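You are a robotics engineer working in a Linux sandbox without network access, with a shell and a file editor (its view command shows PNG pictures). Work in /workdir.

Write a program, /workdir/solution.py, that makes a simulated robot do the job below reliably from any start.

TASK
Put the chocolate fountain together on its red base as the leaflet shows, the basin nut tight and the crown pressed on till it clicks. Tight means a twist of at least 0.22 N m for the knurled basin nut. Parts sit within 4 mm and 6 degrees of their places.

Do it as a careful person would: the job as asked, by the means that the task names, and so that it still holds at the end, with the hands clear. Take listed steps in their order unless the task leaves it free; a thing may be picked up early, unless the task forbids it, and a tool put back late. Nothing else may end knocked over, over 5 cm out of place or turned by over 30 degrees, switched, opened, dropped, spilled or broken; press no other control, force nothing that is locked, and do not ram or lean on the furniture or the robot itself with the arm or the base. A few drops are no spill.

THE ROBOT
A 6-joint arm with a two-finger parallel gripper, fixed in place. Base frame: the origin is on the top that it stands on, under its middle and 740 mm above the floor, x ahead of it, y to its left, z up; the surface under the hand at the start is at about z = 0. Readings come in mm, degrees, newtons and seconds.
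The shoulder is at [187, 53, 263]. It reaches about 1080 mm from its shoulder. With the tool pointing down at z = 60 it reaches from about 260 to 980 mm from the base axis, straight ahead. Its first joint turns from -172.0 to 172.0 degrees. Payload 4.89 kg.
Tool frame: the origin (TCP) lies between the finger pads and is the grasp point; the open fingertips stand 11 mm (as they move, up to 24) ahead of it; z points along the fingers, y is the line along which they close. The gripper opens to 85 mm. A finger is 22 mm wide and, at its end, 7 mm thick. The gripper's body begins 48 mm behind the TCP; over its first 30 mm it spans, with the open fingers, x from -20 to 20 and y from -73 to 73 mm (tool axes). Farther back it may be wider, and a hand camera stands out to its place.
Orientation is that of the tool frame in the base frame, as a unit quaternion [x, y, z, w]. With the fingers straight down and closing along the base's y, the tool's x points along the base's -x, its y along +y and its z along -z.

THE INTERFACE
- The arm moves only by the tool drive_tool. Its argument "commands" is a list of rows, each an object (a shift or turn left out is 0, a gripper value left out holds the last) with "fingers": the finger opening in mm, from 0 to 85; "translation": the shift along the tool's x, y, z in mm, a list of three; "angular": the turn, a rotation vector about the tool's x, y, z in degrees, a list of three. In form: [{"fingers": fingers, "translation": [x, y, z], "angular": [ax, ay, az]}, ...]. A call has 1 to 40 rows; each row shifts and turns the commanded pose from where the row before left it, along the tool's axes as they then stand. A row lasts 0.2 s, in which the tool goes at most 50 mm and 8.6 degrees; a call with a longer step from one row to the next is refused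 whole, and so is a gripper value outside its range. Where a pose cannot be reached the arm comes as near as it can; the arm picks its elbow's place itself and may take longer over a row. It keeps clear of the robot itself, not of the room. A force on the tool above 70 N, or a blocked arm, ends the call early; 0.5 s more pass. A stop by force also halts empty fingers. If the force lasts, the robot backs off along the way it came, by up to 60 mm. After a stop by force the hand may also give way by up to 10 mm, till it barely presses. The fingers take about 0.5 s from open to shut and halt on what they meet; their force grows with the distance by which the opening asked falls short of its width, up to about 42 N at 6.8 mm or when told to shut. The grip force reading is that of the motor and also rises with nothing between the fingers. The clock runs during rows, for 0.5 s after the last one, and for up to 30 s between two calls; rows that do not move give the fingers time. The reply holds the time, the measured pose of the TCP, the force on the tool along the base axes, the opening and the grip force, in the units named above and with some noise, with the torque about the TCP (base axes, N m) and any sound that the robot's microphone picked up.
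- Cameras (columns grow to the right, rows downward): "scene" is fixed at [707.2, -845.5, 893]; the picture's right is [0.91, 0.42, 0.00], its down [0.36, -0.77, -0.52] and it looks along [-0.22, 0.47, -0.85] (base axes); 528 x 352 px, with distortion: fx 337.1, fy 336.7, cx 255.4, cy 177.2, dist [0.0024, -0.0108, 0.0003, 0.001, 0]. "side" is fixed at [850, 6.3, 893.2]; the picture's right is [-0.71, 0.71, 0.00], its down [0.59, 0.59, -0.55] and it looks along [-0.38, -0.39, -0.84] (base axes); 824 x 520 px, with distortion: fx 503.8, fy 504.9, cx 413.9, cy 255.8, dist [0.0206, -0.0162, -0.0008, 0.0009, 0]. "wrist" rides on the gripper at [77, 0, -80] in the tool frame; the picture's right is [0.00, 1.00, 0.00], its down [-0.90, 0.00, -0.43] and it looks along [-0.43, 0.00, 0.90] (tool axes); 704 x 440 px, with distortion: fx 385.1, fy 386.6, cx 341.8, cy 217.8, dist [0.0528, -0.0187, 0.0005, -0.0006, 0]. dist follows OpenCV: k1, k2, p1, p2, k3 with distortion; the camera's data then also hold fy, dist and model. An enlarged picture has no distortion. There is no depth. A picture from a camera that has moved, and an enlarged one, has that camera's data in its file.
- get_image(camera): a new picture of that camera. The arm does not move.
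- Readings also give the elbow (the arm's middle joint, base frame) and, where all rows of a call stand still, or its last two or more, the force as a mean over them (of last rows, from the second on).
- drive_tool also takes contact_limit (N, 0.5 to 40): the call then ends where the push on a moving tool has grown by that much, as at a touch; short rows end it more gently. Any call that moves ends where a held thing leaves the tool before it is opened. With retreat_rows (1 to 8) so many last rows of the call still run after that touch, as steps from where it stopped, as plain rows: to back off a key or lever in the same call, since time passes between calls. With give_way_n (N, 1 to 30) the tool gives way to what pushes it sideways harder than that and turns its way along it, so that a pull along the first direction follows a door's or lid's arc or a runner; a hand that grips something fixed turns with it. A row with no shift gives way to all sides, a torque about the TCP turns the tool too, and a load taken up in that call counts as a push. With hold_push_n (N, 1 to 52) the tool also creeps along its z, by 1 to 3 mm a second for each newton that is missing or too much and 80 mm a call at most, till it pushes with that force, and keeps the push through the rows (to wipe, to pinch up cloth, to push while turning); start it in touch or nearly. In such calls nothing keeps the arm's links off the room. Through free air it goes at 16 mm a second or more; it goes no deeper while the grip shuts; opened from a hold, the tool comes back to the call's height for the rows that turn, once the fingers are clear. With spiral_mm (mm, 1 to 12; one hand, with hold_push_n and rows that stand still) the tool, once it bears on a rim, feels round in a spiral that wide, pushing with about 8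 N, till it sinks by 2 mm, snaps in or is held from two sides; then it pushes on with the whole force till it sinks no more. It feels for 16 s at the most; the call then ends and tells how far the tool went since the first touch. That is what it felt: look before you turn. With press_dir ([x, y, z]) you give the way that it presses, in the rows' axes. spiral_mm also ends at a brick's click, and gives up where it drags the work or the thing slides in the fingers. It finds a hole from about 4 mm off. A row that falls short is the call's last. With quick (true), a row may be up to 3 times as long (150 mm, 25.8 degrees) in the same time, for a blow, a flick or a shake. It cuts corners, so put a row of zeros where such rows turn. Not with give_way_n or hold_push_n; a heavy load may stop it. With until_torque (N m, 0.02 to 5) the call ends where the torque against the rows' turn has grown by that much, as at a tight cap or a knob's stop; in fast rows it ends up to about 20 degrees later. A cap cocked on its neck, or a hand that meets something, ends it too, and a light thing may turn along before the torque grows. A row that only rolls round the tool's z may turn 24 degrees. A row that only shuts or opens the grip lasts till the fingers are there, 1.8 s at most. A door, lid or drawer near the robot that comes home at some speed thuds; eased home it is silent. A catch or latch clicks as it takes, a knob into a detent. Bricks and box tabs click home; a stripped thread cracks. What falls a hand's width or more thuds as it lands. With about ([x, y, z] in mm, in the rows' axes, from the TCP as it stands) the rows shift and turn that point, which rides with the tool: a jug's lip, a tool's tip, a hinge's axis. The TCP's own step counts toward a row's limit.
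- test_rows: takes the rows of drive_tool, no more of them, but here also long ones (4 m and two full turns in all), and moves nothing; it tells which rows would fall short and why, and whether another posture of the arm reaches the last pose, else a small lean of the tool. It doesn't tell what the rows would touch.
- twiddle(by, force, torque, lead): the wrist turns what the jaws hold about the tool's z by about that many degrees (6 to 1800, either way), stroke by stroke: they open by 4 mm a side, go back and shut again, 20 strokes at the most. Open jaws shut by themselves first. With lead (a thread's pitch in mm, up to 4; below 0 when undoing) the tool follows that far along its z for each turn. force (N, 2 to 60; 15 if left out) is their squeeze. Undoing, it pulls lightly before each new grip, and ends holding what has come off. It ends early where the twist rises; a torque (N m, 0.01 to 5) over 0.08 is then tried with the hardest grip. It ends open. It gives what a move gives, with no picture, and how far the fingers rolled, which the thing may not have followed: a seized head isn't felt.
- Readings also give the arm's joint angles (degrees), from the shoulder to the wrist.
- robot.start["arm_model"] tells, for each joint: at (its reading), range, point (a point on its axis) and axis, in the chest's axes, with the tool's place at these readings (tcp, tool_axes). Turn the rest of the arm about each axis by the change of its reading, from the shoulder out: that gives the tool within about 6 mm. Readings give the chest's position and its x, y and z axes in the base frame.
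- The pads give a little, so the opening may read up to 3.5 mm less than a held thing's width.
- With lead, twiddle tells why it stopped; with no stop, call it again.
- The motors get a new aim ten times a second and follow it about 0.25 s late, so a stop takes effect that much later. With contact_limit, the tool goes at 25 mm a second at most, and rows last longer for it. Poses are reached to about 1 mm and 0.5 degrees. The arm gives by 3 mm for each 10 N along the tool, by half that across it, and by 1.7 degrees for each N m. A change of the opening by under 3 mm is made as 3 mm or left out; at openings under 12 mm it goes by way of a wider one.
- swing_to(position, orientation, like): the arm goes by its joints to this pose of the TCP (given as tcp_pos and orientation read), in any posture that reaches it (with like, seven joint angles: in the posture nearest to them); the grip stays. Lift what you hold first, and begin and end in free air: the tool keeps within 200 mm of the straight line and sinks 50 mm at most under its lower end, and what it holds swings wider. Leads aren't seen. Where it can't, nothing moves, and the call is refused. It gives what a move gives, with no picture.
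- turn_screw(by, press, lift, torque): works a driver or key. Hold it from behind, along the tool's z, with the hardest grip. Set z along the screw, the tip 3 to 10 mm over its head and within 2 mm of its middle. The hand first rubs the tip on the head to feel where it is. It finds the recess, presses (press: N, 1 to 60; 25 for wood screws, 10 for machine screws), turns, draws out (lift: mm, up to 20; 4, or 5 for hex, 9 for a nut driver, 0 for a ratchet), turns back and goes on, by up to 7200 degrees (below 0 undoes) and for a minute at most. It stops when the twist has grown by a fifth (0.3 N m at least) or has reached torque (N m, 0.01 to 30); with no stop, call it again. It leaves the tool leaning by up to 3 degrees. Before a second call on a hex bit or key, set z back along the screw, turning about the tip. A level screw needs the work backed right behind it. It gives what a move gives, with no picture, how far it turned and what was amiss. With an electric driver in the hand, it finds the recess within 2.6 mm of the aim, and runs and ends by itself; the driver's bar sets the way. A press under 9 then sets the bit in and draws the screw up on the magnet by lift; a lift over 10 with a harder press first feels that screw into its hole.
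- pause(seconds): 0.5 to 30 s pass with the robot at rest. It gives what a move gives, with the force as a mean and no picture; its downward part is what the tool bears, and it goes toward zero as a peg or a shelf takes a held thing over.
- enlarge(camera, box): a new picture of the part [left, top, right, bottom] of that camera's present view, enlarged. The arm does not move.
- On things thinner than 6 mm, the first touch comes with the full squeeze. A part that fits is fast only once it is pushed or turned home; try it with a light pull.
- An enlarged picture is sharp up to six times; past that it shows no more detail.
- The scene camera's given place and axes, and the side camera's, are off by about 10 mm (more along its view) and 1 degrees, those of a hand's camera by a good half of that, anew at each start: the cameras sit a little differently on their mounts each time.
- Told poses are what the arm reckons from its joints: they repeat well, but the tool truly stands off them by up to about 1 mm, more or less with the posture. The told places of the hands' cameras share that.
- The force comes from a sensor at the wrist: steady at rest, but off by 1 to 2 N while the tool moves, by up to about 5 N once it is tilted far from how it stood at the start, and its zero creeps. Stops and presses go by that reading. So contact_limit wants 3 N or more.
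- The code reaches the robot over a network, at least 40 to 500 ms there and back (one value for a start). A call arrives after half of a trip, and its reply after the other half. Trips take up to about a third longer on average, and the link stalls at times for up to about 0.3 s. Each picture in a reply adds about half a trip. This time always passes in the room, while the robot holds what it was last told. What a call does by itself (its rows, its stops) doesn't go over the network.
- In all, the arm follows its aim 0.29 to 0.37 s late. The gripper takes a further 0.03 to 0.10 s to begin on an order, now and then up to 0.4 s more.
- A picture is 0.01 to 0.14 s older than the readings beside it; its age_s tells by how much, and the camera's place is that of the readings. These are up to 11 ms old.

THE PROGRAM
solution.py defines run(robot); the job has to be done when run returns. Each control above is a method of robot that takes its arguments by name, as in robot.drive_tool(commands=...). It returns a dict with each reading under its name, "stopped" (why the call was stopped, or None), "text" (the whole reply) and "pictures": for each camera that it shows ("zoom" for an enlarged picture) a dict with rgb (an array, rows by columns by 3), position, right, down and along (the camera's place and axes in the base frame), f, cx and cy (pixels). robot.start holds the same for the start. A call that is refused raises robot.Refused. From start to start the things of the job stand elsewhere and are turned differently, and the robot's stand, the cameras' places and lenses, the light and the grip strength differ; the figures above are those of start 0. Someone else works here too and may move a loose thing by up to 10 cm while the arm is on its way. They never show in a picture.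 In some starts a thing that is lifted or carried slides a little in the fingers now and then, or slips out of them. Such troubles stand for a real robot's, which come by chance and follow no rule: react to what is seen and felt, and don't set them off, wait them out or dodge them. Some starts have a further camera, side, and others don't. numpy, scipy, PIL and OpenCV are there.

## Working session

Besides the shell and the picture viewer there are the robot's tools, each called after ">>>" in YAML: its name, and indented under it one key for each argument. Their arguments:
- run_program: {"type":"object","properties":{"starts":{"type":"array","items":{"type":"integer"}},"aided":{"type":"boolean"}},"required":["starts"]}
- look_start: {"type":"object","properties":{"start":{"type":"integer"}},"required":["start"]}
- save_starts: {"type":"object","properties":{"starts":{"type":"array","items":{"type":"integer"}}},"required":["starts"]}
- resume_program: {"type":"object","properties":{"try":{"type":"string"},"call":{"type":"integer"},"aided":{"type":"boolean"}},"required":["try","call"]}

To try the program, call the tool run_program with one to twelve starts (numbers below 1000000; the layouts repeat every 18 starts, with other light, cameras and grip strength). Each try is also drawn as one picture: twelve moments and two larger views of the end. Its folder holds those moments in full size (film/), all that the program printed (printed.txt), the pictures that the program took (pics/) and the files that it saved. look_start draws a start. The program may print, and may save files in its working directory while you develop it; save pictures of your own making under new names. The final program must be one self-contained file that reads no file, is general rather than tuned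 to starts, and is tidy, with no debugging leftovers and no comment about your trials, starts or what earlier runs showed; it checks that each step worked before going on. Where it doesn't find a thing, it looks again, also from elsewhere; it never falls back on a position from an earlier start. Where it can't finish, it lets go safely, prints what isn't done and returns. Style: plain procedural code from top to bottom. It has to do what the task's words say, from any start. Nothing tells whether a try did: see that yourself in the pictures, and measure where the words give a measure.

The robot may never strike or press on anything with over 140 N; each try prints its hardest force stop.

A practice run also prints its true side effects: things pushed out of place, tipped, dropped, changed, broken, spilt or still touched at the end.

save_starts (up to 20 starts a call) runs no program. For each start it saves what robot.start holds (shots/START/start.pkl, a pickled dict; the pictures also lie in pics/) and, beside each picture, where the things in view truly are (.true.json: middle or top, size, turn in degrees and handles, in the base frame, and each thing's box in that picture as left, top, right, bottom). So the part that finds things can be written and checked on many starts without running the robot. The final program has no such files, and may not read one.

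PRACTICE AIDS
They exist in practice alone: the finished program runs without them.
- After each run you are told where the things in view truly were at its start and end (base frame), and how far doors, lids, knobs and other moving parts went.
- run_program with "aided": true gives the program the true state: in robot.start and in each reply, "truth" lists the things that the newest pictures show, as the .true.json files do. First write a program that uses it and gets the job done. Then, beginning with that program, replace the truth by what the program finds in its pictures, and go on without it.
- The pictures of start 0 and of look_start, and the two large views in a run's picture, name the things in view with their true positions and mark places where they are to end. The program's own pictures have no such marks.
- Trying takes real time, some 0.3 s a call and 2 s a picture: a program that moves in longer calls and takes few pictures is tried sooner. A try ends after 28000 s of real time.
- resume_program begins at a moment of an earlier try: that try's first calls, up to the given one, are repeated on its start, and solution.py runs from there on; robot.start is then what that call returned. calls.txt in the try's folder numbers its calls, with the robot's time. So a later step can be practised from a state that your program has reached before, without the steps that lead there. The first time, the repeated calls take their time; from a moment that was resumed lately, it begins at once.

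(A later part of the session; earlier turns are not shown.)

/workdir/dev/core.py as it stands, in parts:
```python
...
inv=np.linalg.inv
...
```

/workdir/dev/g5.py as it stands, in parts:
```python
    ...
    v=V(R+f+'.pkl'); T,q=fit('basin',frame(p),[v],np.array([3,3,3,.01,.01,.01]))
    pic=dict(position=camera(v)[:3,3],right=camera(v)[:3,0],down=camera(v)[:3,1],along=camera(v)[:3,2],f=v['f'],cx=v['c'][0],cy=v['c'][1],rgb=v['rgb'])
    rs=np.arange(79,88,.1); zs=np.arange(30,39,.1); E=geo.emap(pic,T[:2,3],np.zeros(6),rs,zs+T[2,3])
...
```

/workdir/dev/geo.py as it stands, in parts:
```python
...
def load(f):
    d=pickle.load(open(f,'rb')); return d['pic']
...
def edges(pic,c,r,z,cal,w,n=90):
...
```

View /workdir/pics/a.png

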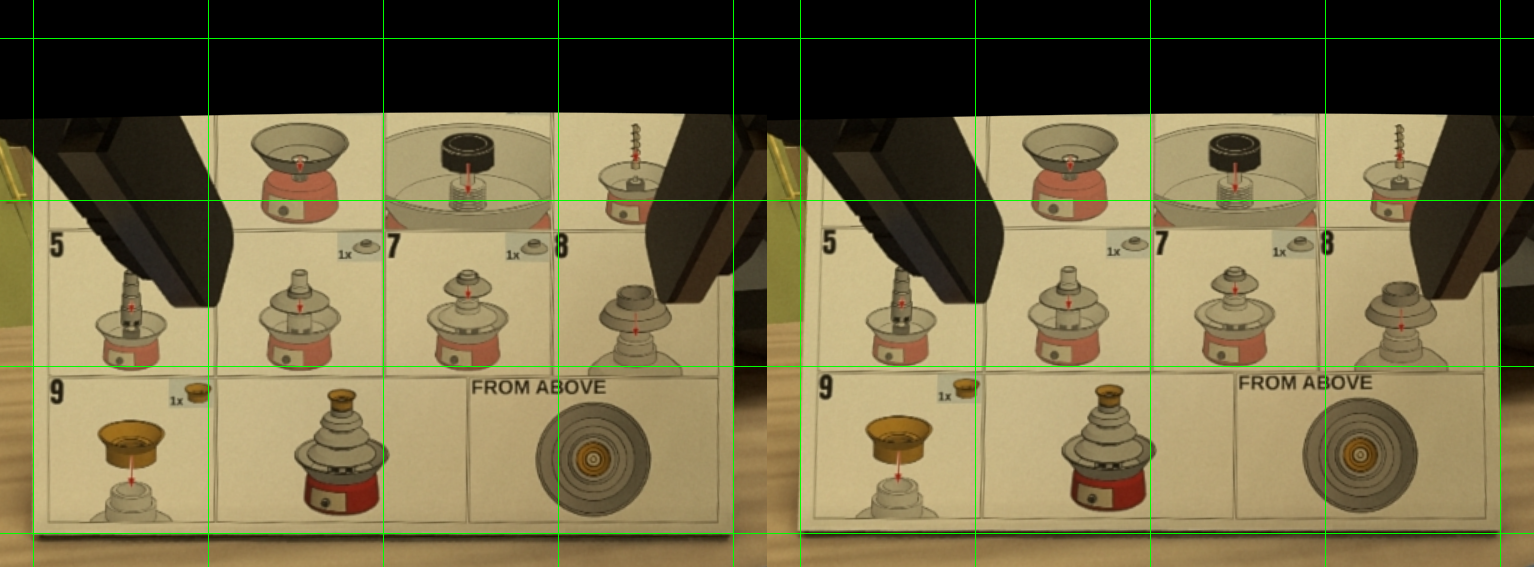

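```bash
mkdir -p /workdir/src; cd /workdir/src; cat > a_head.py <<'E'
"""Assemble the chocolate fountain: basin, nut, auger, tower, three tiers, crown.

Every part is a body of revolution. Its round edges are matched in wrist pictures to find it
on the table, in the fingers and on the fountain. Lengths are in mm, angles in degrees, and
poses are 4 x 4 matrices. A part's frame has its origin in the middle of its foot, z up.
"""
import cv2
import numpy as np
from numpy.linalg import inv, norm
from scipy.optimize import least_squares
from scipy.spatial.transform import Rotation

ORDER = ['basin', 'nut', 'auger', 'tower', 'large tier', 'medium tier', 'small tier', 'crown']
TIERS = ORDER[4:7]

# Half sections as (radius, height).
OUTLINE = {
    'base': [(0, 0), (68, 0), (65, 48), (58, 60), (14, 60), (14, 81.3), (4, 81.3), (4, 95), (0, 95)],
    'basin': [(14.5, 0), (60, 0), (85, 32), (85, 35.3), (82, 34), (58, 4.3), (14.5, 4.3)],
    'nut': [(14.5, 0), (21, 0), (21, 16), (20.3, 17), (14.5, 17)],
    'auger': [(0, 0), (9.5, 0), (9.5, 92), (4.5, 98), (4.5, 110), (0, 110)],
    'tower': [(22, 0), (25.5, 0), (25.5, 42.4), (22, 46), (22, 75.3), (19, 78.3), (19, 105.3), (16, 108.3),
              (16, 134), (15, 135), (11.4, 135), (11.4, 40), (22, 20)],
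    'large tier': [(22.5, 30), (25.5, 30), (25.5, 18), (62, 2), (62, 0), (59, 0), (22.5, 14)],
    'medium tier': [(19.5, 30), (22.5, 30), (22.5, 18), (50, 2), (50, 0), (47, 0), (19.5, 14)],
    'small tier': [(16.5, 30), (19.5, 30), (19.5, 18), (32.8, 11.4), (38, 0), (35, 0), (16.5, 14)],
    'crown': [(16.3, 0), (19, 0), (19, 10), (26, 21), (24, 21), (17, 11), (12, 11), (12, 8), (16.3, 8)],
}
# The round edges that show well in a picture, as (radius, height).
RINGS = {
    'base': [(58, 60), (14, 81.3)],
    'basin': [(14.5, 4.3), (58, 4.3), (85, 35.3)],
    'nut': [(14.5, 17), (20.3, 17)],
    'auger': [(4.4, 110), (9.5, 16), (9.5, 0.3)],
    'tower': [(11.4, 135), (15, 135), (25.5, 42.4), (22, 75.3), (19, 105.3)],
    'large tier': [(22.5, 30), (25.5, 30), (61.9, 2)],
    'medium tier': [(19.5, 30), (22.5, 30), (49.9, 2)],
    'small tier': [(16.5, 30), (19.5, 30), (32.8, 11.4)],
    'crown': [(11.95, 11), (17, 11), (23.95, 21), (26, 21)],
}
# Height of each part's foot over the foot of the base, once it is home.
SEAT = {'base': 0, 'basin': 60, 'nut': 64.3, 'auger': 82, 'tower': 64.4,
        'large tier': 95, 'medium tier': 127.3, 'small tier': 157.3, 'crown': 191.3}
LEAFLET_SIZE, LEAFLET_SLOPE = (420, 297), 60
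TRAY_FLOOR = 4.3
UP = np.array([0., 0., 1.])

state = {}   # the robot, its newest readings, the arm's model and the camera's calibration
where = {}   # the newest known pose of each thing
fitted = []  # the things that belong to the fountain so far


# ---------------------------------------------------------------- geometry

def unit(v):
    return v / norm(v, axis=-1, keepdims=True)


def wrap(angle, period=360):
    return (angle + period / 2) % period - period / 2


def turn(rotvec):
    return Rotation.from_rotvec(rotvec, degrees=True).as_matrix()


def frame(position=(0, 0, 0), rotation=np.eye(3)):
    """One pose, or a stack of them."""
    position = np.asarray(position, float)
    pose = np.tile(np.eye(4), np.broadcast_shapes(position.shape[:-1], rotation.shape[:-2]) + (1, 1))
    pose[..., :3, :3], pose[..., :3, 3] = rotation, position
    return pose


def apply(pose, points):
    return np.asarray(points) @ pose[:3, :3].T + pose[:3, 3]


def raised(pose, height):
    return frame([0, 0, height]) @ pose


def tilt(pose):
    return np.degrees(np.arccos(np.clip(pose[2, 2], -1, 1)))


def bearing(v):
    return np.degrees(np.arctan2(v[1], v[0]))


def heading(angle):
    return turn([0, 0, angle])[:, 0]


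def apart(a, b):
    return norm(a[:2, 3] - b[:2, 3])


def nudged(pose, change, pivot):
    """The pose shifted by change[:3] and turned by change[3:] about a point on its axis."""
    rotation = turn(change[..., 3:]) @ pose[..., :3, :3]
    return frame(pose[..., :3, 3] + change[..., :3] + pivot * (pose[..., :3, 2] - rotation[..., 2]), rotation)


def ring(radius, height, count):
    a = np.linspace(0, 2 * np.pi, count, endpoint=False)
    return np.c_[radius * np.cos(a), radius * np.sin(a), height + 0 * a], np.c_[-np.sin(a), np.cos(a), 0 * a]


def line(start, end, count):
    start, end = np.array(start, float), np.array(end, float)
    return np.linspace(start, end, count + 2)[1:-1], np.tile(unit(end - start), (count, 1))


def stacked(curves):
    return np.vstack([c[0] for c in curves]), np.vstack([c[1] for c in curves])


def edges_of(name, count=72):
    """Points on a part's edges, and the edges' directions there."""
    curves = [ring(r, z, count if r > 10 else count // 3) for r, z in RINGS[name]]
    if name == 'auger':
        a, rise = np.linspace(0, 9 * np.pi, 3 * count), 19.5 / (2 * np.pi)
        curves.append((np.c_[10.5 * np.cos(a), 10.5 * np.sin(a), 19.55 + rise * a],
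                       unit(np.c_[-10.5 * np.sin(a), 10.5 * np.cos(a), rise + 0 * a])))
    return stacked(curves)


def hull_of(name, pose):
    return apply(pose, np.vstack([ring(r, z, 12)[0] for r, z in OUTLINE[name]]))


def inside(name, pose, points, grow):
    """Which points lie in a part's material, grown by so many quarter millimetres."""
    masks = state.setdefault('masks', {})
    if (name, grow) not in masks:
        mask = np.zeros((600, 400), np.uint8)
        cv2.fillPoly(mask, [np.round((np.array(OUTLINE[name]) + [0, 5]) * 4).astype(np.int32)], 1)
        kernel = np.ones((2 * abs(grow) + 1,) * 2, np.uint8)
        masks[name, grow] = (cv2.dilate if grow > 0 else cv2.erode)(mask, kernel) > 0
    local = apply(inv(pose), points)
    r = np.clip(np.hypot(local[..., 0], local[..., 1]) * 4 + 0.5, 0, 399).astype(int)
    z = np.clip((local[..., 2] + 5) * 4 + 0.5, 0, 599).astype(int)
    return masks[name, grow][z, r]


E
cat > b_vision.py <<'E'
# ---------------------------------------------------------------- pictures

def view_of(picture, on_wrist):
    rgb = picture['rgb']
    axes = Rotation.from_matrix(np.c_[picture['right'], picture['down'], picture['along']]).as_matrix()
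    return {'told': frame(picture['position'], axes), 'on_wrist': on_wrist, 'gap': state['gap'], 'rgb': rgb,
            'image': cv2.GaussianBlur(np.sqrt(rgb.astype(np.float32)), (0, 0), 1.0), 'f': picture['f'],
            'centre': np.array([picture['cx'], picture['cy']]), 'size': np.array(rgb.shape[1::-1])}


def camera_of(view):
    return view['told'] @ state['correction'] if view['on_wrist'] else view['told']


def project(view, points):
    seen = apply(inv(camera_of(view)), points)
    return view['centre'] + view['f'] * seen[..., :2] / np.maximum(seen[..., 2:], 1)


def unproject(view, pixels, height):
    camera = camera_of(view)
    rays = np.c_[(pixels - view['centre']) / view['f'], np.ones(len(pixels))] @ camera[:3, :3].T
    return camera[:3, 3] + rays * (height - camera[2, 3]) / np.minimum(rays[:, 2:], -0.05)


def pixels_per_mm(view, name, pose):
    return view['f'] / norm(apply(pose, [0, 0, RINGS[name][0][1]]) - camera_of(view)[:3, 3])


def in_sight(view, name, pose, points, others):
    """Which of a part's points are in the picture, unhidden by itself, other parts or the fingers."""
    world, eye = apply(pose, points), camera_of(view)[:3, 3]
    steps = np.r_[np.arange(1.5, 40, 0.75), np.arange(40, 260, 2.0)]
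    steps = np.minimum(steps, norm(eye - world, axis=1)[:, None])
    rays = world[:, None] + unit(eye - world)[:, None] * steps[..., None]
    hidden = inside(name, pose, rays, -1).any(1)
    for other, other_pose in others:
        hidden |= inside(other, other_pose, rays, 3).any(1)
    if view['on_wrist']:
        to_tool = state['mount'] @ inv(view['told'])
        rays = apply(to_tool, eye + unit(world - eye)[:, None] * np.minimum(
            np.arange(60, 140, 2.0), norm(eye - world, axis=1)[:, None])[..., None])
        x, y, z = abs(rays[..., 0]), abs(rays[..., 1]) - view['gap'] / 2, rays[..., 2]
        finger = (x < 12.5) & (y < 9) & (z < finger_reach(view['gap']) + 1)
        hidden |= ((y > -0.7) & (finger | (x < 15) & (y < 18) & (z < 3) | (x < 21) & (y < 45) & (z < -15))).any(1)
    pixels = project(view, world)
    return ~hidden & (pixels > 3).all(1) & (pixels < view['size'] - 4).all(1)


def finger_reach(gap):
    """How far the fingertips stand ahead of the TCP."""
    return np.sqrt(57 ** 2 - (gap / 2 - 5.3) ** 2) - 32.2


def edge_field(view, shrink, blur):
    """Edge directions as doubled-angle vectors, whose length saturates with the contrast."""
    fields = view.setdefault('fields', {})
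    if (shrink, blur) not in fields:
        image = np.sqrt(view['rgb'].astype(np.float32))
        image = cv2.resize(image, None, fx=1 / shrink, fy=1 / shrink, interpolation=cv2.INTER_AREA)
        gx, gy = cv2.Scharr(image, -1, 1, 0) / 16, cv2.Scharr(image, -1, 0, 1) / 16
        field = np.dstack([(gx * gx - gy * gy).sum(2), 2 * (gx * gy).sum(2)])
        field /= (gx * gx + gy * gy).sum(2, keepdims=True) + 0.6
        fields[shrink, blur] = cv2.GaussianBlur(field, (0, 0), blur)
    return fields[shrink, blur]


def match(view, points, directions, poses, shrink=1, blur=1.0):
    """For each pose, how well the picture's edges run along the given ones (up to 1)."""
    field, scores = edge_field(view, shrink, blur), []
    points, directions = points.T.astype(np.float32), directions.T.astype(np.float32)
    cx, cy = ((view['centre'] + 0.5) / shrink - 0.5).tolist()
    f = float(view['f'] / shrink)
    for first in range(0, len(poses), 2000):
        seen = (inv(camera_of(view)) @ poses[first:first + 2000]).astype(np.float32)
        p, d = seen[:, :3, :3] @ points + seen[:, :3, 3:], seen[:, :3, :3] @ directions
        x, y = p[:, 0] / np.maximum(p[:, 2], 1), p[:, 1] / np.maximum(p[:, 2], 1)
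        dx, dy = d[:, 0] - x * d[:, 2], d[:, 1] - y * d[:, 2]
        found = cv2.remap(field, cx + f * x, cy + f * y, cv2.INTER_LINEAR)
        along = found[..., 0] * (dy * dy - dx * dx) - 2 * found[..., 1] * dx * dy
        scores.append((along / (dx * dx + dy * dy + 1e-6)).mean(1))
    return np.concatenate(scores)


def nearest_edges(view, pose, points, directions, reach):
    """Look across each model edge for a picture edge: found or not, its pixel, and the normal."""
    pixels = project(view, apply(pose, points))
    along = unit(project(view, apply(pose, points + 0.1 * directions)) - pixels)
    normals = np.c_[along[:, 1], -along[:, 0]]
    offsets = np.arange(-reach - 1, reach + 1.01, 0.5)
    grid = pixels[:, None] + offsets[None, :, None] * normals[:, None]
    profile = np.mean([cv2.remap(view['image'], (grid + k * along[:, None]).astype(np.float32), None,
                                 cv2.INTER_LINEAR, borderMode=cv2.BORDER_REPLICATE) for k in (-1.5, 0, 1.5)], 0)
    slope = norm(profile[:, 2:] - profile[:, :-2], axis=-1)
    before, here, after, offsets = slope[:, :-2], slope[:, 1:-1], slope[:, 2:], offsets[2:-2]
    peaks = (here >= after) & (here > before) & (here > 0.15)
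    best = np.argmax(peaks * here / (here + 0.6) * np.exp(-0.5 * (offsets / reach) ** 2), 1)
    between = 0.25 * (before - after) / np.minimum(before - 2 * here + after, -1e-6)
    offset = offsets[best] + between[np.arange(len(best)), best]
    return peaks.any(1), pixels + offset[:, None] * normals, normals


def fit(view, name, pose, spread, points, directions):
    """Pull a nearly right pose onto the picture's edges. Gives it with the share of edges found."""
    pivot, change = RINGS[name][0][1], np.zeros(6)
    stiffness = 1 / np.maximum(spread, 1e-3) ** 2
    for reach_mm in (1.0, 0.6, 0.35):
        reach = max(2.5, reach_mm * pixels_per_mm(view, name, pose))
        found, pixels, normals = nearest_edges(view, nudged(pose, change, pivot), points, directions, reach)
        if found.sum() < 12:
            return pose, 0.0

        def misses(c):
            now = project(view, apply(nudged(pose, c, pivot), points[found]))
            return ((now - pixels[found]) * normals[found]).sum(1) * 3 / reach

        for _ in range(4):
            miss = misses(change)
            slopes = np.stack([(misses(change + d) - miss) / 0.01 for d in 0.01 * np.eye(6)], 1)
            weight = 1 / (1 + miss ** 2) ** 2
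            change = change - np.linalg.solve(slopes.T @ (weight[:, None] * slopes) + np.diag(stiffness),
                                              slopes.T @ (weight * miss) + stiffness * change)
    return nudged(pose, change, pivot), (abs(misses(change)) < 1.2).sum() / max(len(points), 60)


def refine(view, name, pose, spread, others=(), guesses=None):
    """The best pose within about the spread (three shifts, three turns) of a guess, and its quality."""
    spread, pivot, rng = np.array(spread, float), RINGS[name][0][1], np.random.default_rng(1)
    points, directions = edges_of(name, 36)
    seen = in_sight(view, name, pose, points, others)
    if seen.sum() < 12:
        return pose, 0.0
    shrink = max(1, round(pixels_per_mm(view, name, pose) / 2))
    poses = pose[None] if guesses is None else guesses
    for scale, blur in ((1, 2.0), (0.35, 1.5), (0.12, 1.0), (0.05, 1.0)):
        changes = rng.uniform(-scale, scale, (3000, 6)) * spread
        poses = np.concatenate([poses, nudged(poses[rng.integers(len(poses), size=3000)], changes, pivot)])
        poses = poses[np.argsort(-match(view, points[seen], directions[seen], poses, shrink, blur))[:25]]
    points, directions = edges_of(name)
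    results = []
    for start in (pose, poses[0], poses[12]):
        seen = in_sight(view, name, start, points, others)
        if seen.sum() >= 12:
            results.append(fit(view, name, start, spread, points[seen], directions[seen]))
    return max(results, key=lambda result: result[1], default=(pose, 0.0))


def best_apart(poses, scores, count, distance):
    """The best poses that lie at least a distance apart."""
    chosen, scores = [], scores.copy()
    while len(chosen) < count and len(scores) and scores.max() > 0:
        best = scores.argmax()
        chosen.append((poses[best], scores[best]))
        scores[norm(poses[:, :2, 3] - poses[best, :2, 3], axis=1) < distance] = 0
    return chosen


def pixel_grid(view, step):
    return np.mgrid[2:view['size'][0] - 2:step, 2:view['size'][1] - 2:step].reshape(2, -1).T.astype(float)


def upright_candidates(view, name):
    """Where in a wide picture a part may be standing, the likeliest first."""
    top = RINGS[name][0][1]
    poses = frame(unproject(view, pixel_grid(view, 2), top + 3) - [0, 0, top])
    points, directions = stacked([ring(r, z, 16) for r, z in RINGS[name]])
    poses = poses[np.argsort(-match(view, points, directions, poses, 1, 1.2))[:1500]]
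    spins = range(0, 360, 60) if name == 'auger' else [0]
    poses = np.concatenate([poses @ frame(rotation=turn([0, 0, spin])) for spin in spins])
    return best_apart(poses, match(view, *edges_of(name, 36), poses), 4, 12)


def base_candidates(view):
    """Red discs of the base's size, the likeliest first."""
    r, g, b = cv2.GaussianBlur(view['rgb'], (0, 0), 1).astype(np.float32).transpose(2, 0, 1)
    red = ((r > 1.9 * g) & (r > 1.9 * b) & (r > 35)).astype(np.float32)
    pixels = pixel_grid(view, 2)
    centres = unproject(view, pixels[red[pixels[:, 1].astype(int), pixels[:, 0].astype(int)] > 0], 45)
    centres = centres[(norm(centres[:, :2], axis=1) < 1150) & (centres[:, 2] < 46)][:30000] * [1, 1, 0]
    if not len(centres):
        return []

    def redness(radius):
        pixels = project(view, centres[:, None] + ring(radius, 45, 20)[0])
        return cv2.remap(red, pixels.astype(np.float32), None, cv2.INTER_LINEAR).mean(1)

    return best_apart(frame(centres), (redness(38) + redness(58)) / 2 - redness(105) - 0.3, 3, 120)


def tray_places(view):
    """The middles of the blue patches that have about a tray's size."""
    r, g, b = cv2.GaussianBlur(view['rgb'], (0, 0), 1).astype(np.float32).transpose(2, 0, 1)
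    count, labels = cv2.connectedComponents(((b > 1.15 * r) & (b > 25)).astype(np.uint8))
    places = []
    for label in np.flatnonzero(np.bincount(labels.ravel(), minlength=count)[1:] > 150) + 1:
        patch = unproject(view, np.argwhere(labels == label)[:, ::-1], TRAY_FLOOR)
        middle, size, _ = cv2.minAreaRect(patch[:, :2].astype(np.float32))
        if 150 < max(size) < 420 and norm(np.array(middle) - where['base'][:2, 3]) < 650:
            places.append(np.r_[middle, 0])
    return places


def leaflet_in(view):
    """The pose of the leaflet's sheet (origin amid its lower edge, y up the sheet), and a score."""
    half, height = LEAFLET_SIZE[0] / 2, LEAFLET_SIZE[1]
    curves = [line((-half, y, 0), (half, y, 0), 14) for y in (0, 94, 182, height)]
    curves += [line((x, 0, 0), (x, height, 0), 14) for x in (-half, half)]
    curves += [line((x, 94, 0), (x, 270, 0), 6) for x in (-100, 0, 100)]
    angle, x, y = np.mgrid[0:360:4, -200:201:14, 90:420:8].reshape(3, -1)
    spins = turn(angle[:, None] * UP)
    feet = where['base'][:3, 3] + (spins @ np.c_[x, y, 6 + 0 * x][..., None])[..., 0]
    poses, rng = frame(feet, spins @ turn([LEAFLET_SLOPE, 0, 0])), np.random.default_rng(1)
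    for scale, blur in ((1, 2.0), (0.5, 1.5), (0.2, 1.0)):
        poses = poses[np.argsort(-match(view, *stacked(curves), poses, 1, blur))[:100]]
        changes = rng.uniform(-scale, scale, (5000, 6)) * [10, 10, 4, 1, 1, 3]
        poses = nudged(np.repeat(poses, 50, 0), changes, 0)
    scores = match(view, *stacked(curves), poses)
    return poses[scores.argmax()], scores.max()


E
cat > ../dev/t1.py <<'E'
import pickle,glob,json,time,sys
exec(open('/workdir/src/a_head.py').read()+open('/workdir/src/b_vision.py').read())
np.set_printoptions(suppress=True,precision=1)
def undist(p):
    K=np.array([[p['f'],0,p['cx']],[0,p['fy'],p['cy']],[0,0,1]]); K2=K.copy(); K2[1,1]=p['f']
    return dict(p,rgb=cv2.undistort(p['rgb'],K,np.array(p['dist']),None,K2))
for s in range(18):
    d=pickle.load(open(f'/workdir/shots/{s}/start.pkl','rb')); T={}
    for f in glob.glob(f'/workdir/shots/{s}/pics/*.true.json'):
        for t in json.load(open(f))['things']: T[t['name']]=t
    state.update(gap=85,correction=np.eye(4))
    for cam in ('scene','side'):
        v=view_of(undist(d['pictures'][cam]),False); c=np.array(T['fountain base']['centre'][:2]); t0=time.time()
        bc=base_candidates(v); where['base']=frame(np.r_[c,0])
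        L,sc=leaflet_in(v); lt=T.get('chocolate fountain leaflet')
        e=(apply(frame(lt['centre'][:2]+[0],turn([0,0,lt['yaw']])),[0,-96.5,6])-L[:3,3], round(wrap(bearing(L[:3,0])-lt['yaw']),1)) if lt else (L[:3,3],round(bearing(L[:3,0])))
        print(s,cam,[(round(norm(p[:2,3]-c)),round(float(q),2)) for p,q in bc],[np.round(p[:2]-c).astype(int).tolist() for p in tray_places(v)],'L',round(float(sc),2),*e,'' if lt else '(abs)',round(time.time()-t0,1))
E
python3 ../dev/t1.py
```

```text
0 scene [(13, 0.66), (1164, 0.49), (968, 0.46)] [[36, 295], [66, -254]] L 0.55 [-7.4 -2.2 -3.6] 1.0  0.6
0 side [(6, 0.65), (1124, 0.38), (960, 0.29)] [[59, -267], [42, 274]] L 0.44 [-10.1   0.7  -4. ] -0.5  0.6
1 scene [(28, 0.67)] [[-16, -286], [-80, 327], [66, 350]] L 0.55 [ 245.4 -383.5   11.1] 85 (abs) 0.5
1 side [(16, 0.61), (1224, 0.49), (1357, 0.32)] [[-10, 318], [16, -281]] L 0.68 [ 288.2 -388.4    4.8] 83 (abs) 0.7
2 scene [(3, 0.65), (451, 0.01)] [[45, 297], [28, -256]] L 0.46 [-378.   -64.7    4.1] 171.7  0.5
2 side [(3, 0.65), (1007, 0.46), (1137, 0.38)] [[13, -264], [31, 284]] L 0.53 [ 3.4  3.6 -4.6] 0.9  0.6
3 scene [(20, 0.7)] [[27, -326], [19, 289]] L 0.52 [ 8.2 19.3 -4. ] 1.6  0.5
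3 side [(10, 0.5), (1031, 0.43), (917, 0.13)] [[17, 334], [17, -204], [27, -341]] L 0.61 [  8.8 -25.4  -3.2] -0.8  0.5
4 scene [(13, 0.65), (1127, 0.15)] [[-31, 260], [18, -431]] L 0.59 [-6.  12.8  0.8] 1.2  0.5
4 side [(18, 0.66)] [[-31, -329], [-41, 259]] L 0.6 [ 5.5 16.  -4.6] 0.6  0.6
5 scene [(36, 0.63), (1202, 0.45), (973, 0.42)] [[59, 277], [62, -387]] L 0.61 [-40.2   0.7   3.5] 0.1  0.5
5 side [(75, 0.67), (1038, 0.42), (919, 0.37)] [[51, 250], [121, -219], [49, -380]] L 0.56 [-422.6  111.7   -0.7] 178.3  0.6
6 scene [(19, 0.66), (990, 0.55), (442, 0.0)] [[47, 295], [16, -189], [65, -372]] L 0.62 [ 277.5 -383.5    3.1] 96 (abs) 0.5
6 side [(9, 0.66), (1115, 0.02), (517, 0.01)] [[3, -267], [33, 311]] L 0.53 [ 592.5 -580.3    3.8] -81 (abs) 0.6
7 scene [(47, 0.64), (1141, 0.43), (981, 0.4)] [[76, 256], [98, -368]] L 0.89 [ 686.3 -578.7    6.8] -90 (abs) 0.5
7 side [(16, 0.65), (1021, 0.42), (440, 0.08)] [[65, 277], [36, -164], [42, -331]] L 0.65 [ 269.2 -386.    10.9] 94 (abs) 0.6
8 scene [(22, 0.66), (985, 0.5), (1133, 0.16)] [[-40, 219], [-18, -292]] L 0.53 [ 253.1 -422.6    1.4] 81 (abs) 0.6
8 side [(6, 0.65), (1067, 0.42), (948, 0.22)] [[-37, 244], [-4, -208], [-30, -346]] L 0.64 [ 248.5 -411.2    9.1] 79 (abs) 0.5
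9 scene [(30, 0.66), (1171, 0.46), (1307, 0.29)] [[83, 270], [52, -156], [49, -354]] L 0.64 [-13.5   4.7  -3.9] 0.0  0.5
9 side [(13, 0.65)] [[27, -291], [74, 258]] L 0.5 [-0.3  7.  -4.2] -0.3  0.6
10 scene [(8, 0.64), (1123, 0.46), (1005, 0.25)] [[46, 245], [7, -185], [24, -368]] L 0.59 [-16.4   7.9   3.9] 2.4  0.5
10 side [(15, 0.62), (1159, 0.49), (1331, 0.34)] [[-2, -288], [27, 251]] L 0.57 [-375.1  -11.3    1. ] -175.3  0.6
11 scene [(17, 0.67), (1082, 0.32)] [[17, -285], [26, 285]] L 0.36 [ 557.5 -549.2    7.8] -77 (abs) 0.6
11 side [(5, 0.59), (1120, 0.48), (1004, 0.47)] [[32, 294], [31, -176], [16, -377]] L 0.65 [ 280.  -438.9    9.3] 88 (abs) 0.6
12 scene [(40, 0.65), (1333, 0.46), (1457, 0.33)] [[-63, 264], [-36, -327]] L 0.61 [ 4.4 17.1 -4.3] -0.1  0.4
12 side [(32, 0.69), (1223, 0.27), (1061, 0.17)] [[-21, -349], [-59, 257]] L 0.53 [-1.8 26.5 -3.3] 2.0  0.6
13 scene [(21, 0.65), (1262, 0.54), (1043, 0.43)] [[-202, -203], [160, 182]] L 0.61 [514.  211.2  10.3] 44 (abs) 0.4
13 side [(22, 0.66), (1038, 0.41), (920, 0.34)] [[-188, -226], [165, 169]] L 0.6 [514.8 193.6  10.5] 47 (abs) 0.6
14 scene [(16, 0.6), (1169, 0.46), (1419, 0.33)] [[-211, -257], [210, 168]] L 0.6 [20.6 13.5 -3.4] 1.1  0.5
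14 side [(8, 0.63), (536, 0.18)] [[240, 211], [-181, -226]] L 0.57 [ -0.7 -15.6  -4. ] -0.8  0.6
15 scene [(44, 0.43), (976, 0.24)] [[194, 199], [-202, -180]] L 0.55 [20.4 26.5  3.2] 0.8  0.4
15 side [(16, 0.66), (1200, 0.5), (1029, 0.45)] [[-168, -153], [224, 226]] L 0.64 [-13.7   0.3   1.9] -1.2  0.6
16 scene [(38, 0.64), (1119, 0.47), (1618, 0.41)] [[36, 301], [58, -349]] L 0.55 [-25.3   4.3  -4. ] -0.8  0.5
16 side [(11, 0.66), (1143, 0.23), (997, 0.17)] [[28, -266], [0, 293]] L 0.56 [ 3.4  8.2 -5.2] -0.8  0.6
17 scene [(20, 0.63), (1193, 0.48), (1423, 0.43)] [[-24, 301], [-3, -193], [13, -331]] L 0.52 [16.  -5.5 -5.6] -1.0  0.5
17 side [(46, 0.65)] [[3, -330], [-11, 233]] L 0.59 [-400.6   10.     1.5] -177.2  0.5
```

```bash
cd /workdir; ls; ls dev src runs; cat src/a_head.py
```

```text
dev
pics
runs
shots
solution.py
src
start0
dev:
cal0.pkl
cal1.pkl
cal2.pkl
core.py
e1.py
e2.py
e3.py
e4.py
e5.py
e6.py
e7.py
g1.py
g2.py
g3.py
g4.py
g5.py
geo.py
kin.py
lib0.py
mont.py
mot.py
t1.py

runs:
002_start0
003_start0
004_start0
005_start0
006_start0
007_start0
008_start0
009_start0
010_start0
011_start0

src:
a_head.py
b_vision.py
"""Assemble the chocolate fountain: basin, nut, auger, tower, three tiers, crown.

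Every part is a body of revolution. Its round edges are matched in wrist pictures to find it
on the table, in the fingers and on the fountain. Lengths are in mm, angles in degrees, and
poses are 4 x 4 matrices. A part's frame has its origin in the middle of its foot, z up.
"""
import cv2
import numpy as np
from numpy.linalg import inv, norm
from scipy.optimize import least_squares
from scipy.spatial.transform import Rotation

ORDER = ['basin', 'nut', 'auger', 'tower', 'large tier', 'medium tier', 'small tier', 'crown']
TIERS = ORDER[4:7]

# Half sections as (radius, height).
OUTLINE = {
    'base': [(0, 0), (68, 0), (65, 48), (58, 60), (14, 60), (14, 81.3), (4, 81.3), (4, 95), (0, 95)],
    'basin': [(14.5, 0), (60, 0), (85, 32), (85, 35.3), (82, 34), (58, 4.3), (14.5, 4.3)],
    'nut': [(14.5, 0), (21, 0), (21, 16), (20.3, 17), (14.5, 17)],
    'auger': [(0, 0), (9.5, 0), (9.5, 92), (4.5, 98), (4.5, 110), (0, 110)],
    'tower': [(22, 0), (25.5, 0), (25.5, 42.4), (22, 46), (22, 75.3), (19, 78.3), (19, 105.3), (16, 108.3),
              (16, 134), (15, 135), (11.4, 135), (11.4, 40), (22, 20)],
    'large tier': [(22.5, 30), (25.5, 30), (25.5, 18), (62, 2), (62, 0), (59, 0), (22.5, 14)],
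    'medium tier': [(19.5, 30), (22.5, 30), (22.5, 18), (50, 2), (50, 0), (47, 0), (19.5, 14)],
    'small tier': [(16.5, 30), (19.5, 30), (19.5, 18), (32.8, 11.4), (38, 0), (35, 0), (16.5, 14)],
    'crown': [(16.3, 0), (19, 0), (19, 10), (26, 21), (24, 21), (17, 11), (12, 11), (12, 8), (16.3, 8)],
}
# The round edges that show well in a picture, as (radius, height).
RINGS = {
    'base': [(58, 60), (14, 81.3)],
    'basin': [(14.5, 4.3), (58, 4.3), (85, 35.3)],
    'nut': [(14.5, 17), (20.3, 17)],
    'auger': [(4.4, 110), (9.5, 16), (9.5, 0.3)],
    'tower': [(11.4, 135), (15, 135), (25.5, 42.4), (22, 75.3), (19, 105.3)],
    'large tier': [(22.5, 30), (25.5, 30), (61.9, 2)],
    'medium tier': [(19.5, 30), (22.5, 30), (49.9, 2)],
    'small tier': [(16.5, 30), (19.5, 30), (32.8, 11.4)],
    'crown': [(11.95, 11), (17, 11), (23.95, 21), (26, 21)],
}
# Height of each part's foot over the foot of the base, once it is home.
SEAT = {'base': 0, 'basin': 60, 'nut': 64.3, 'auger': 82, 'tower': 64.4,
        'large tier': 95, 'medium tier': 127.3, 'small tier': 157.3, 'crown': 191.3}
LEAFLET_SIZE, LEAFLET_SLOPE = (420, 297), 60
TRAY_FLOOR = 4.3
UP = np.array([0., 0., 1.])

state = {}   # the robot, its newest readings, the arm's model and the camera's calibration
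where = {}   # the newest known pose of each thing
fitted = []  # the things that belong to the fountain so far


# ---------------------------------------------------------------- geometry

def unit(v):
    return v / norm(v, axis=-1, keepdims=True)


def wrap(angle, period=360):
    return (angle + period / 2) % period - period / 2


def turn(rotvec):
    return Rotation.from_rotvec(rotvec, degrees=True).as_matrix()


def frame(position=(0, 0, 0), rotation=np.eye(3)):
    """One pose, or a stack of them."""
    position = np.asarray(position, float)
    pose = np.tile(np.eye(4), np.broadcast_shapes(position.shape[:-1], rotation.shape[:-2]) + (1, 1))
    pose[..., :3, :3], pose[..., :3, 3] = rotation, position
    return pose


def apply(pose, points):
    return np.asarray(points) @ pose[:3, :3].T + pose[:3, 3]


def raised(pose, height):
    return frame([0, 0, height]) @ pose


def tilt(pose):
    return np.degrees(np.arccos(np.clip(pose[2, 2], -1, 1)))


def bearing(v):
    return np.degrees(np.arctan2(v[1], v[0]))


def heading(angle):
    return turn([0, 0, angle])[:, 0]


def apart(a, b):
    return norm(a[:2, 3] - b[:2, 3])


def nudged(pose, change, pivot):
    """The pose shifted by change[:3] and turned by change[3:] about a point on its axis."""
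    rotation = turn(change[..., 3:]) @ pose[..., :3, :3]
    return frame(pose[..., :3, 3] + change[..., :3] + pivot * (pose[..., :3, 2] - rotation[..., 2]), rotation)


def ring(radius, height, count):
    a = np.linspace(0, 2 * np.pi, count, endpoint=False)
    return np.c_[radius * np.cos(a), radius * np.sin(a), height + 0 * a], np.c_[-np.sin(a), np.cos(a), 0 * a]


def line(start, end, count):
    start, end = np.array(start, float), np.array(end, float)
    return np.linspace(start, end, count + 2)[1:-1], np.tile(unit(end - start), (count, 1))


def stacked(curves):
    return np.vstack([c[0] for c in curves]), np.vstack([c[1] for c in curves])


def edges_of(name, count=72):
    """Points on a part's edges, and the edges' directions there."""
    curves = [ring(r, z, count if r > 10 else count // 3) for r, z in RINGS[name]]
    if name == 'auger':
        a, rise = np.linspace(0, 9 * np.pi, 3 * count), 19.5 / (2 * np.pi)
        curves.append((np.c_[10.5 * np.cos(a), 10.5 * np.sin(a), 19.55 + rise * a],
                       unit(np.c_[-10.5 * np.sin(a), 10.5 * np.cos(a), rise + 0 * a])))
    return stacked(curves)


def hull_of(name, pose):
    return apply(pose, np.vstack([ring(r, z, 12)[0] for r, z in OUTLINE[name]]))


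def inside(name, pose, points, grow):
    """Which points lie in a part's material, grown by so many quarter millimetres."""
    masks = state.setdefault('masks', {})
    if (name, grow) not in masks:
        mask = np.zeros((600, 400), np.uint8)
        cv2.fillPoly(mask, [np.round((np.array(OUTLINE[name]) + [0, 5]) * 4).astype(np.int32)], 1)
        kernel = np.ones((2 * abs(grow) + 1,) * 2, np.uint8)
        masks[name, grow] = (cv2.dilate if grow > 0 else cv2.erode)(mask, kernel) > 0
    local = apply(inv(pose), points)
    r = np.clip(np.hypot(local[..., 0], local[..., 1]) * 4 + 0.5, 0, 399).astype(int)
    z = np.clip((local[..., 2] + 5) * 4 + 0.5, 0, 599).astype(int)
    return masks[name, grow][z, r]
```

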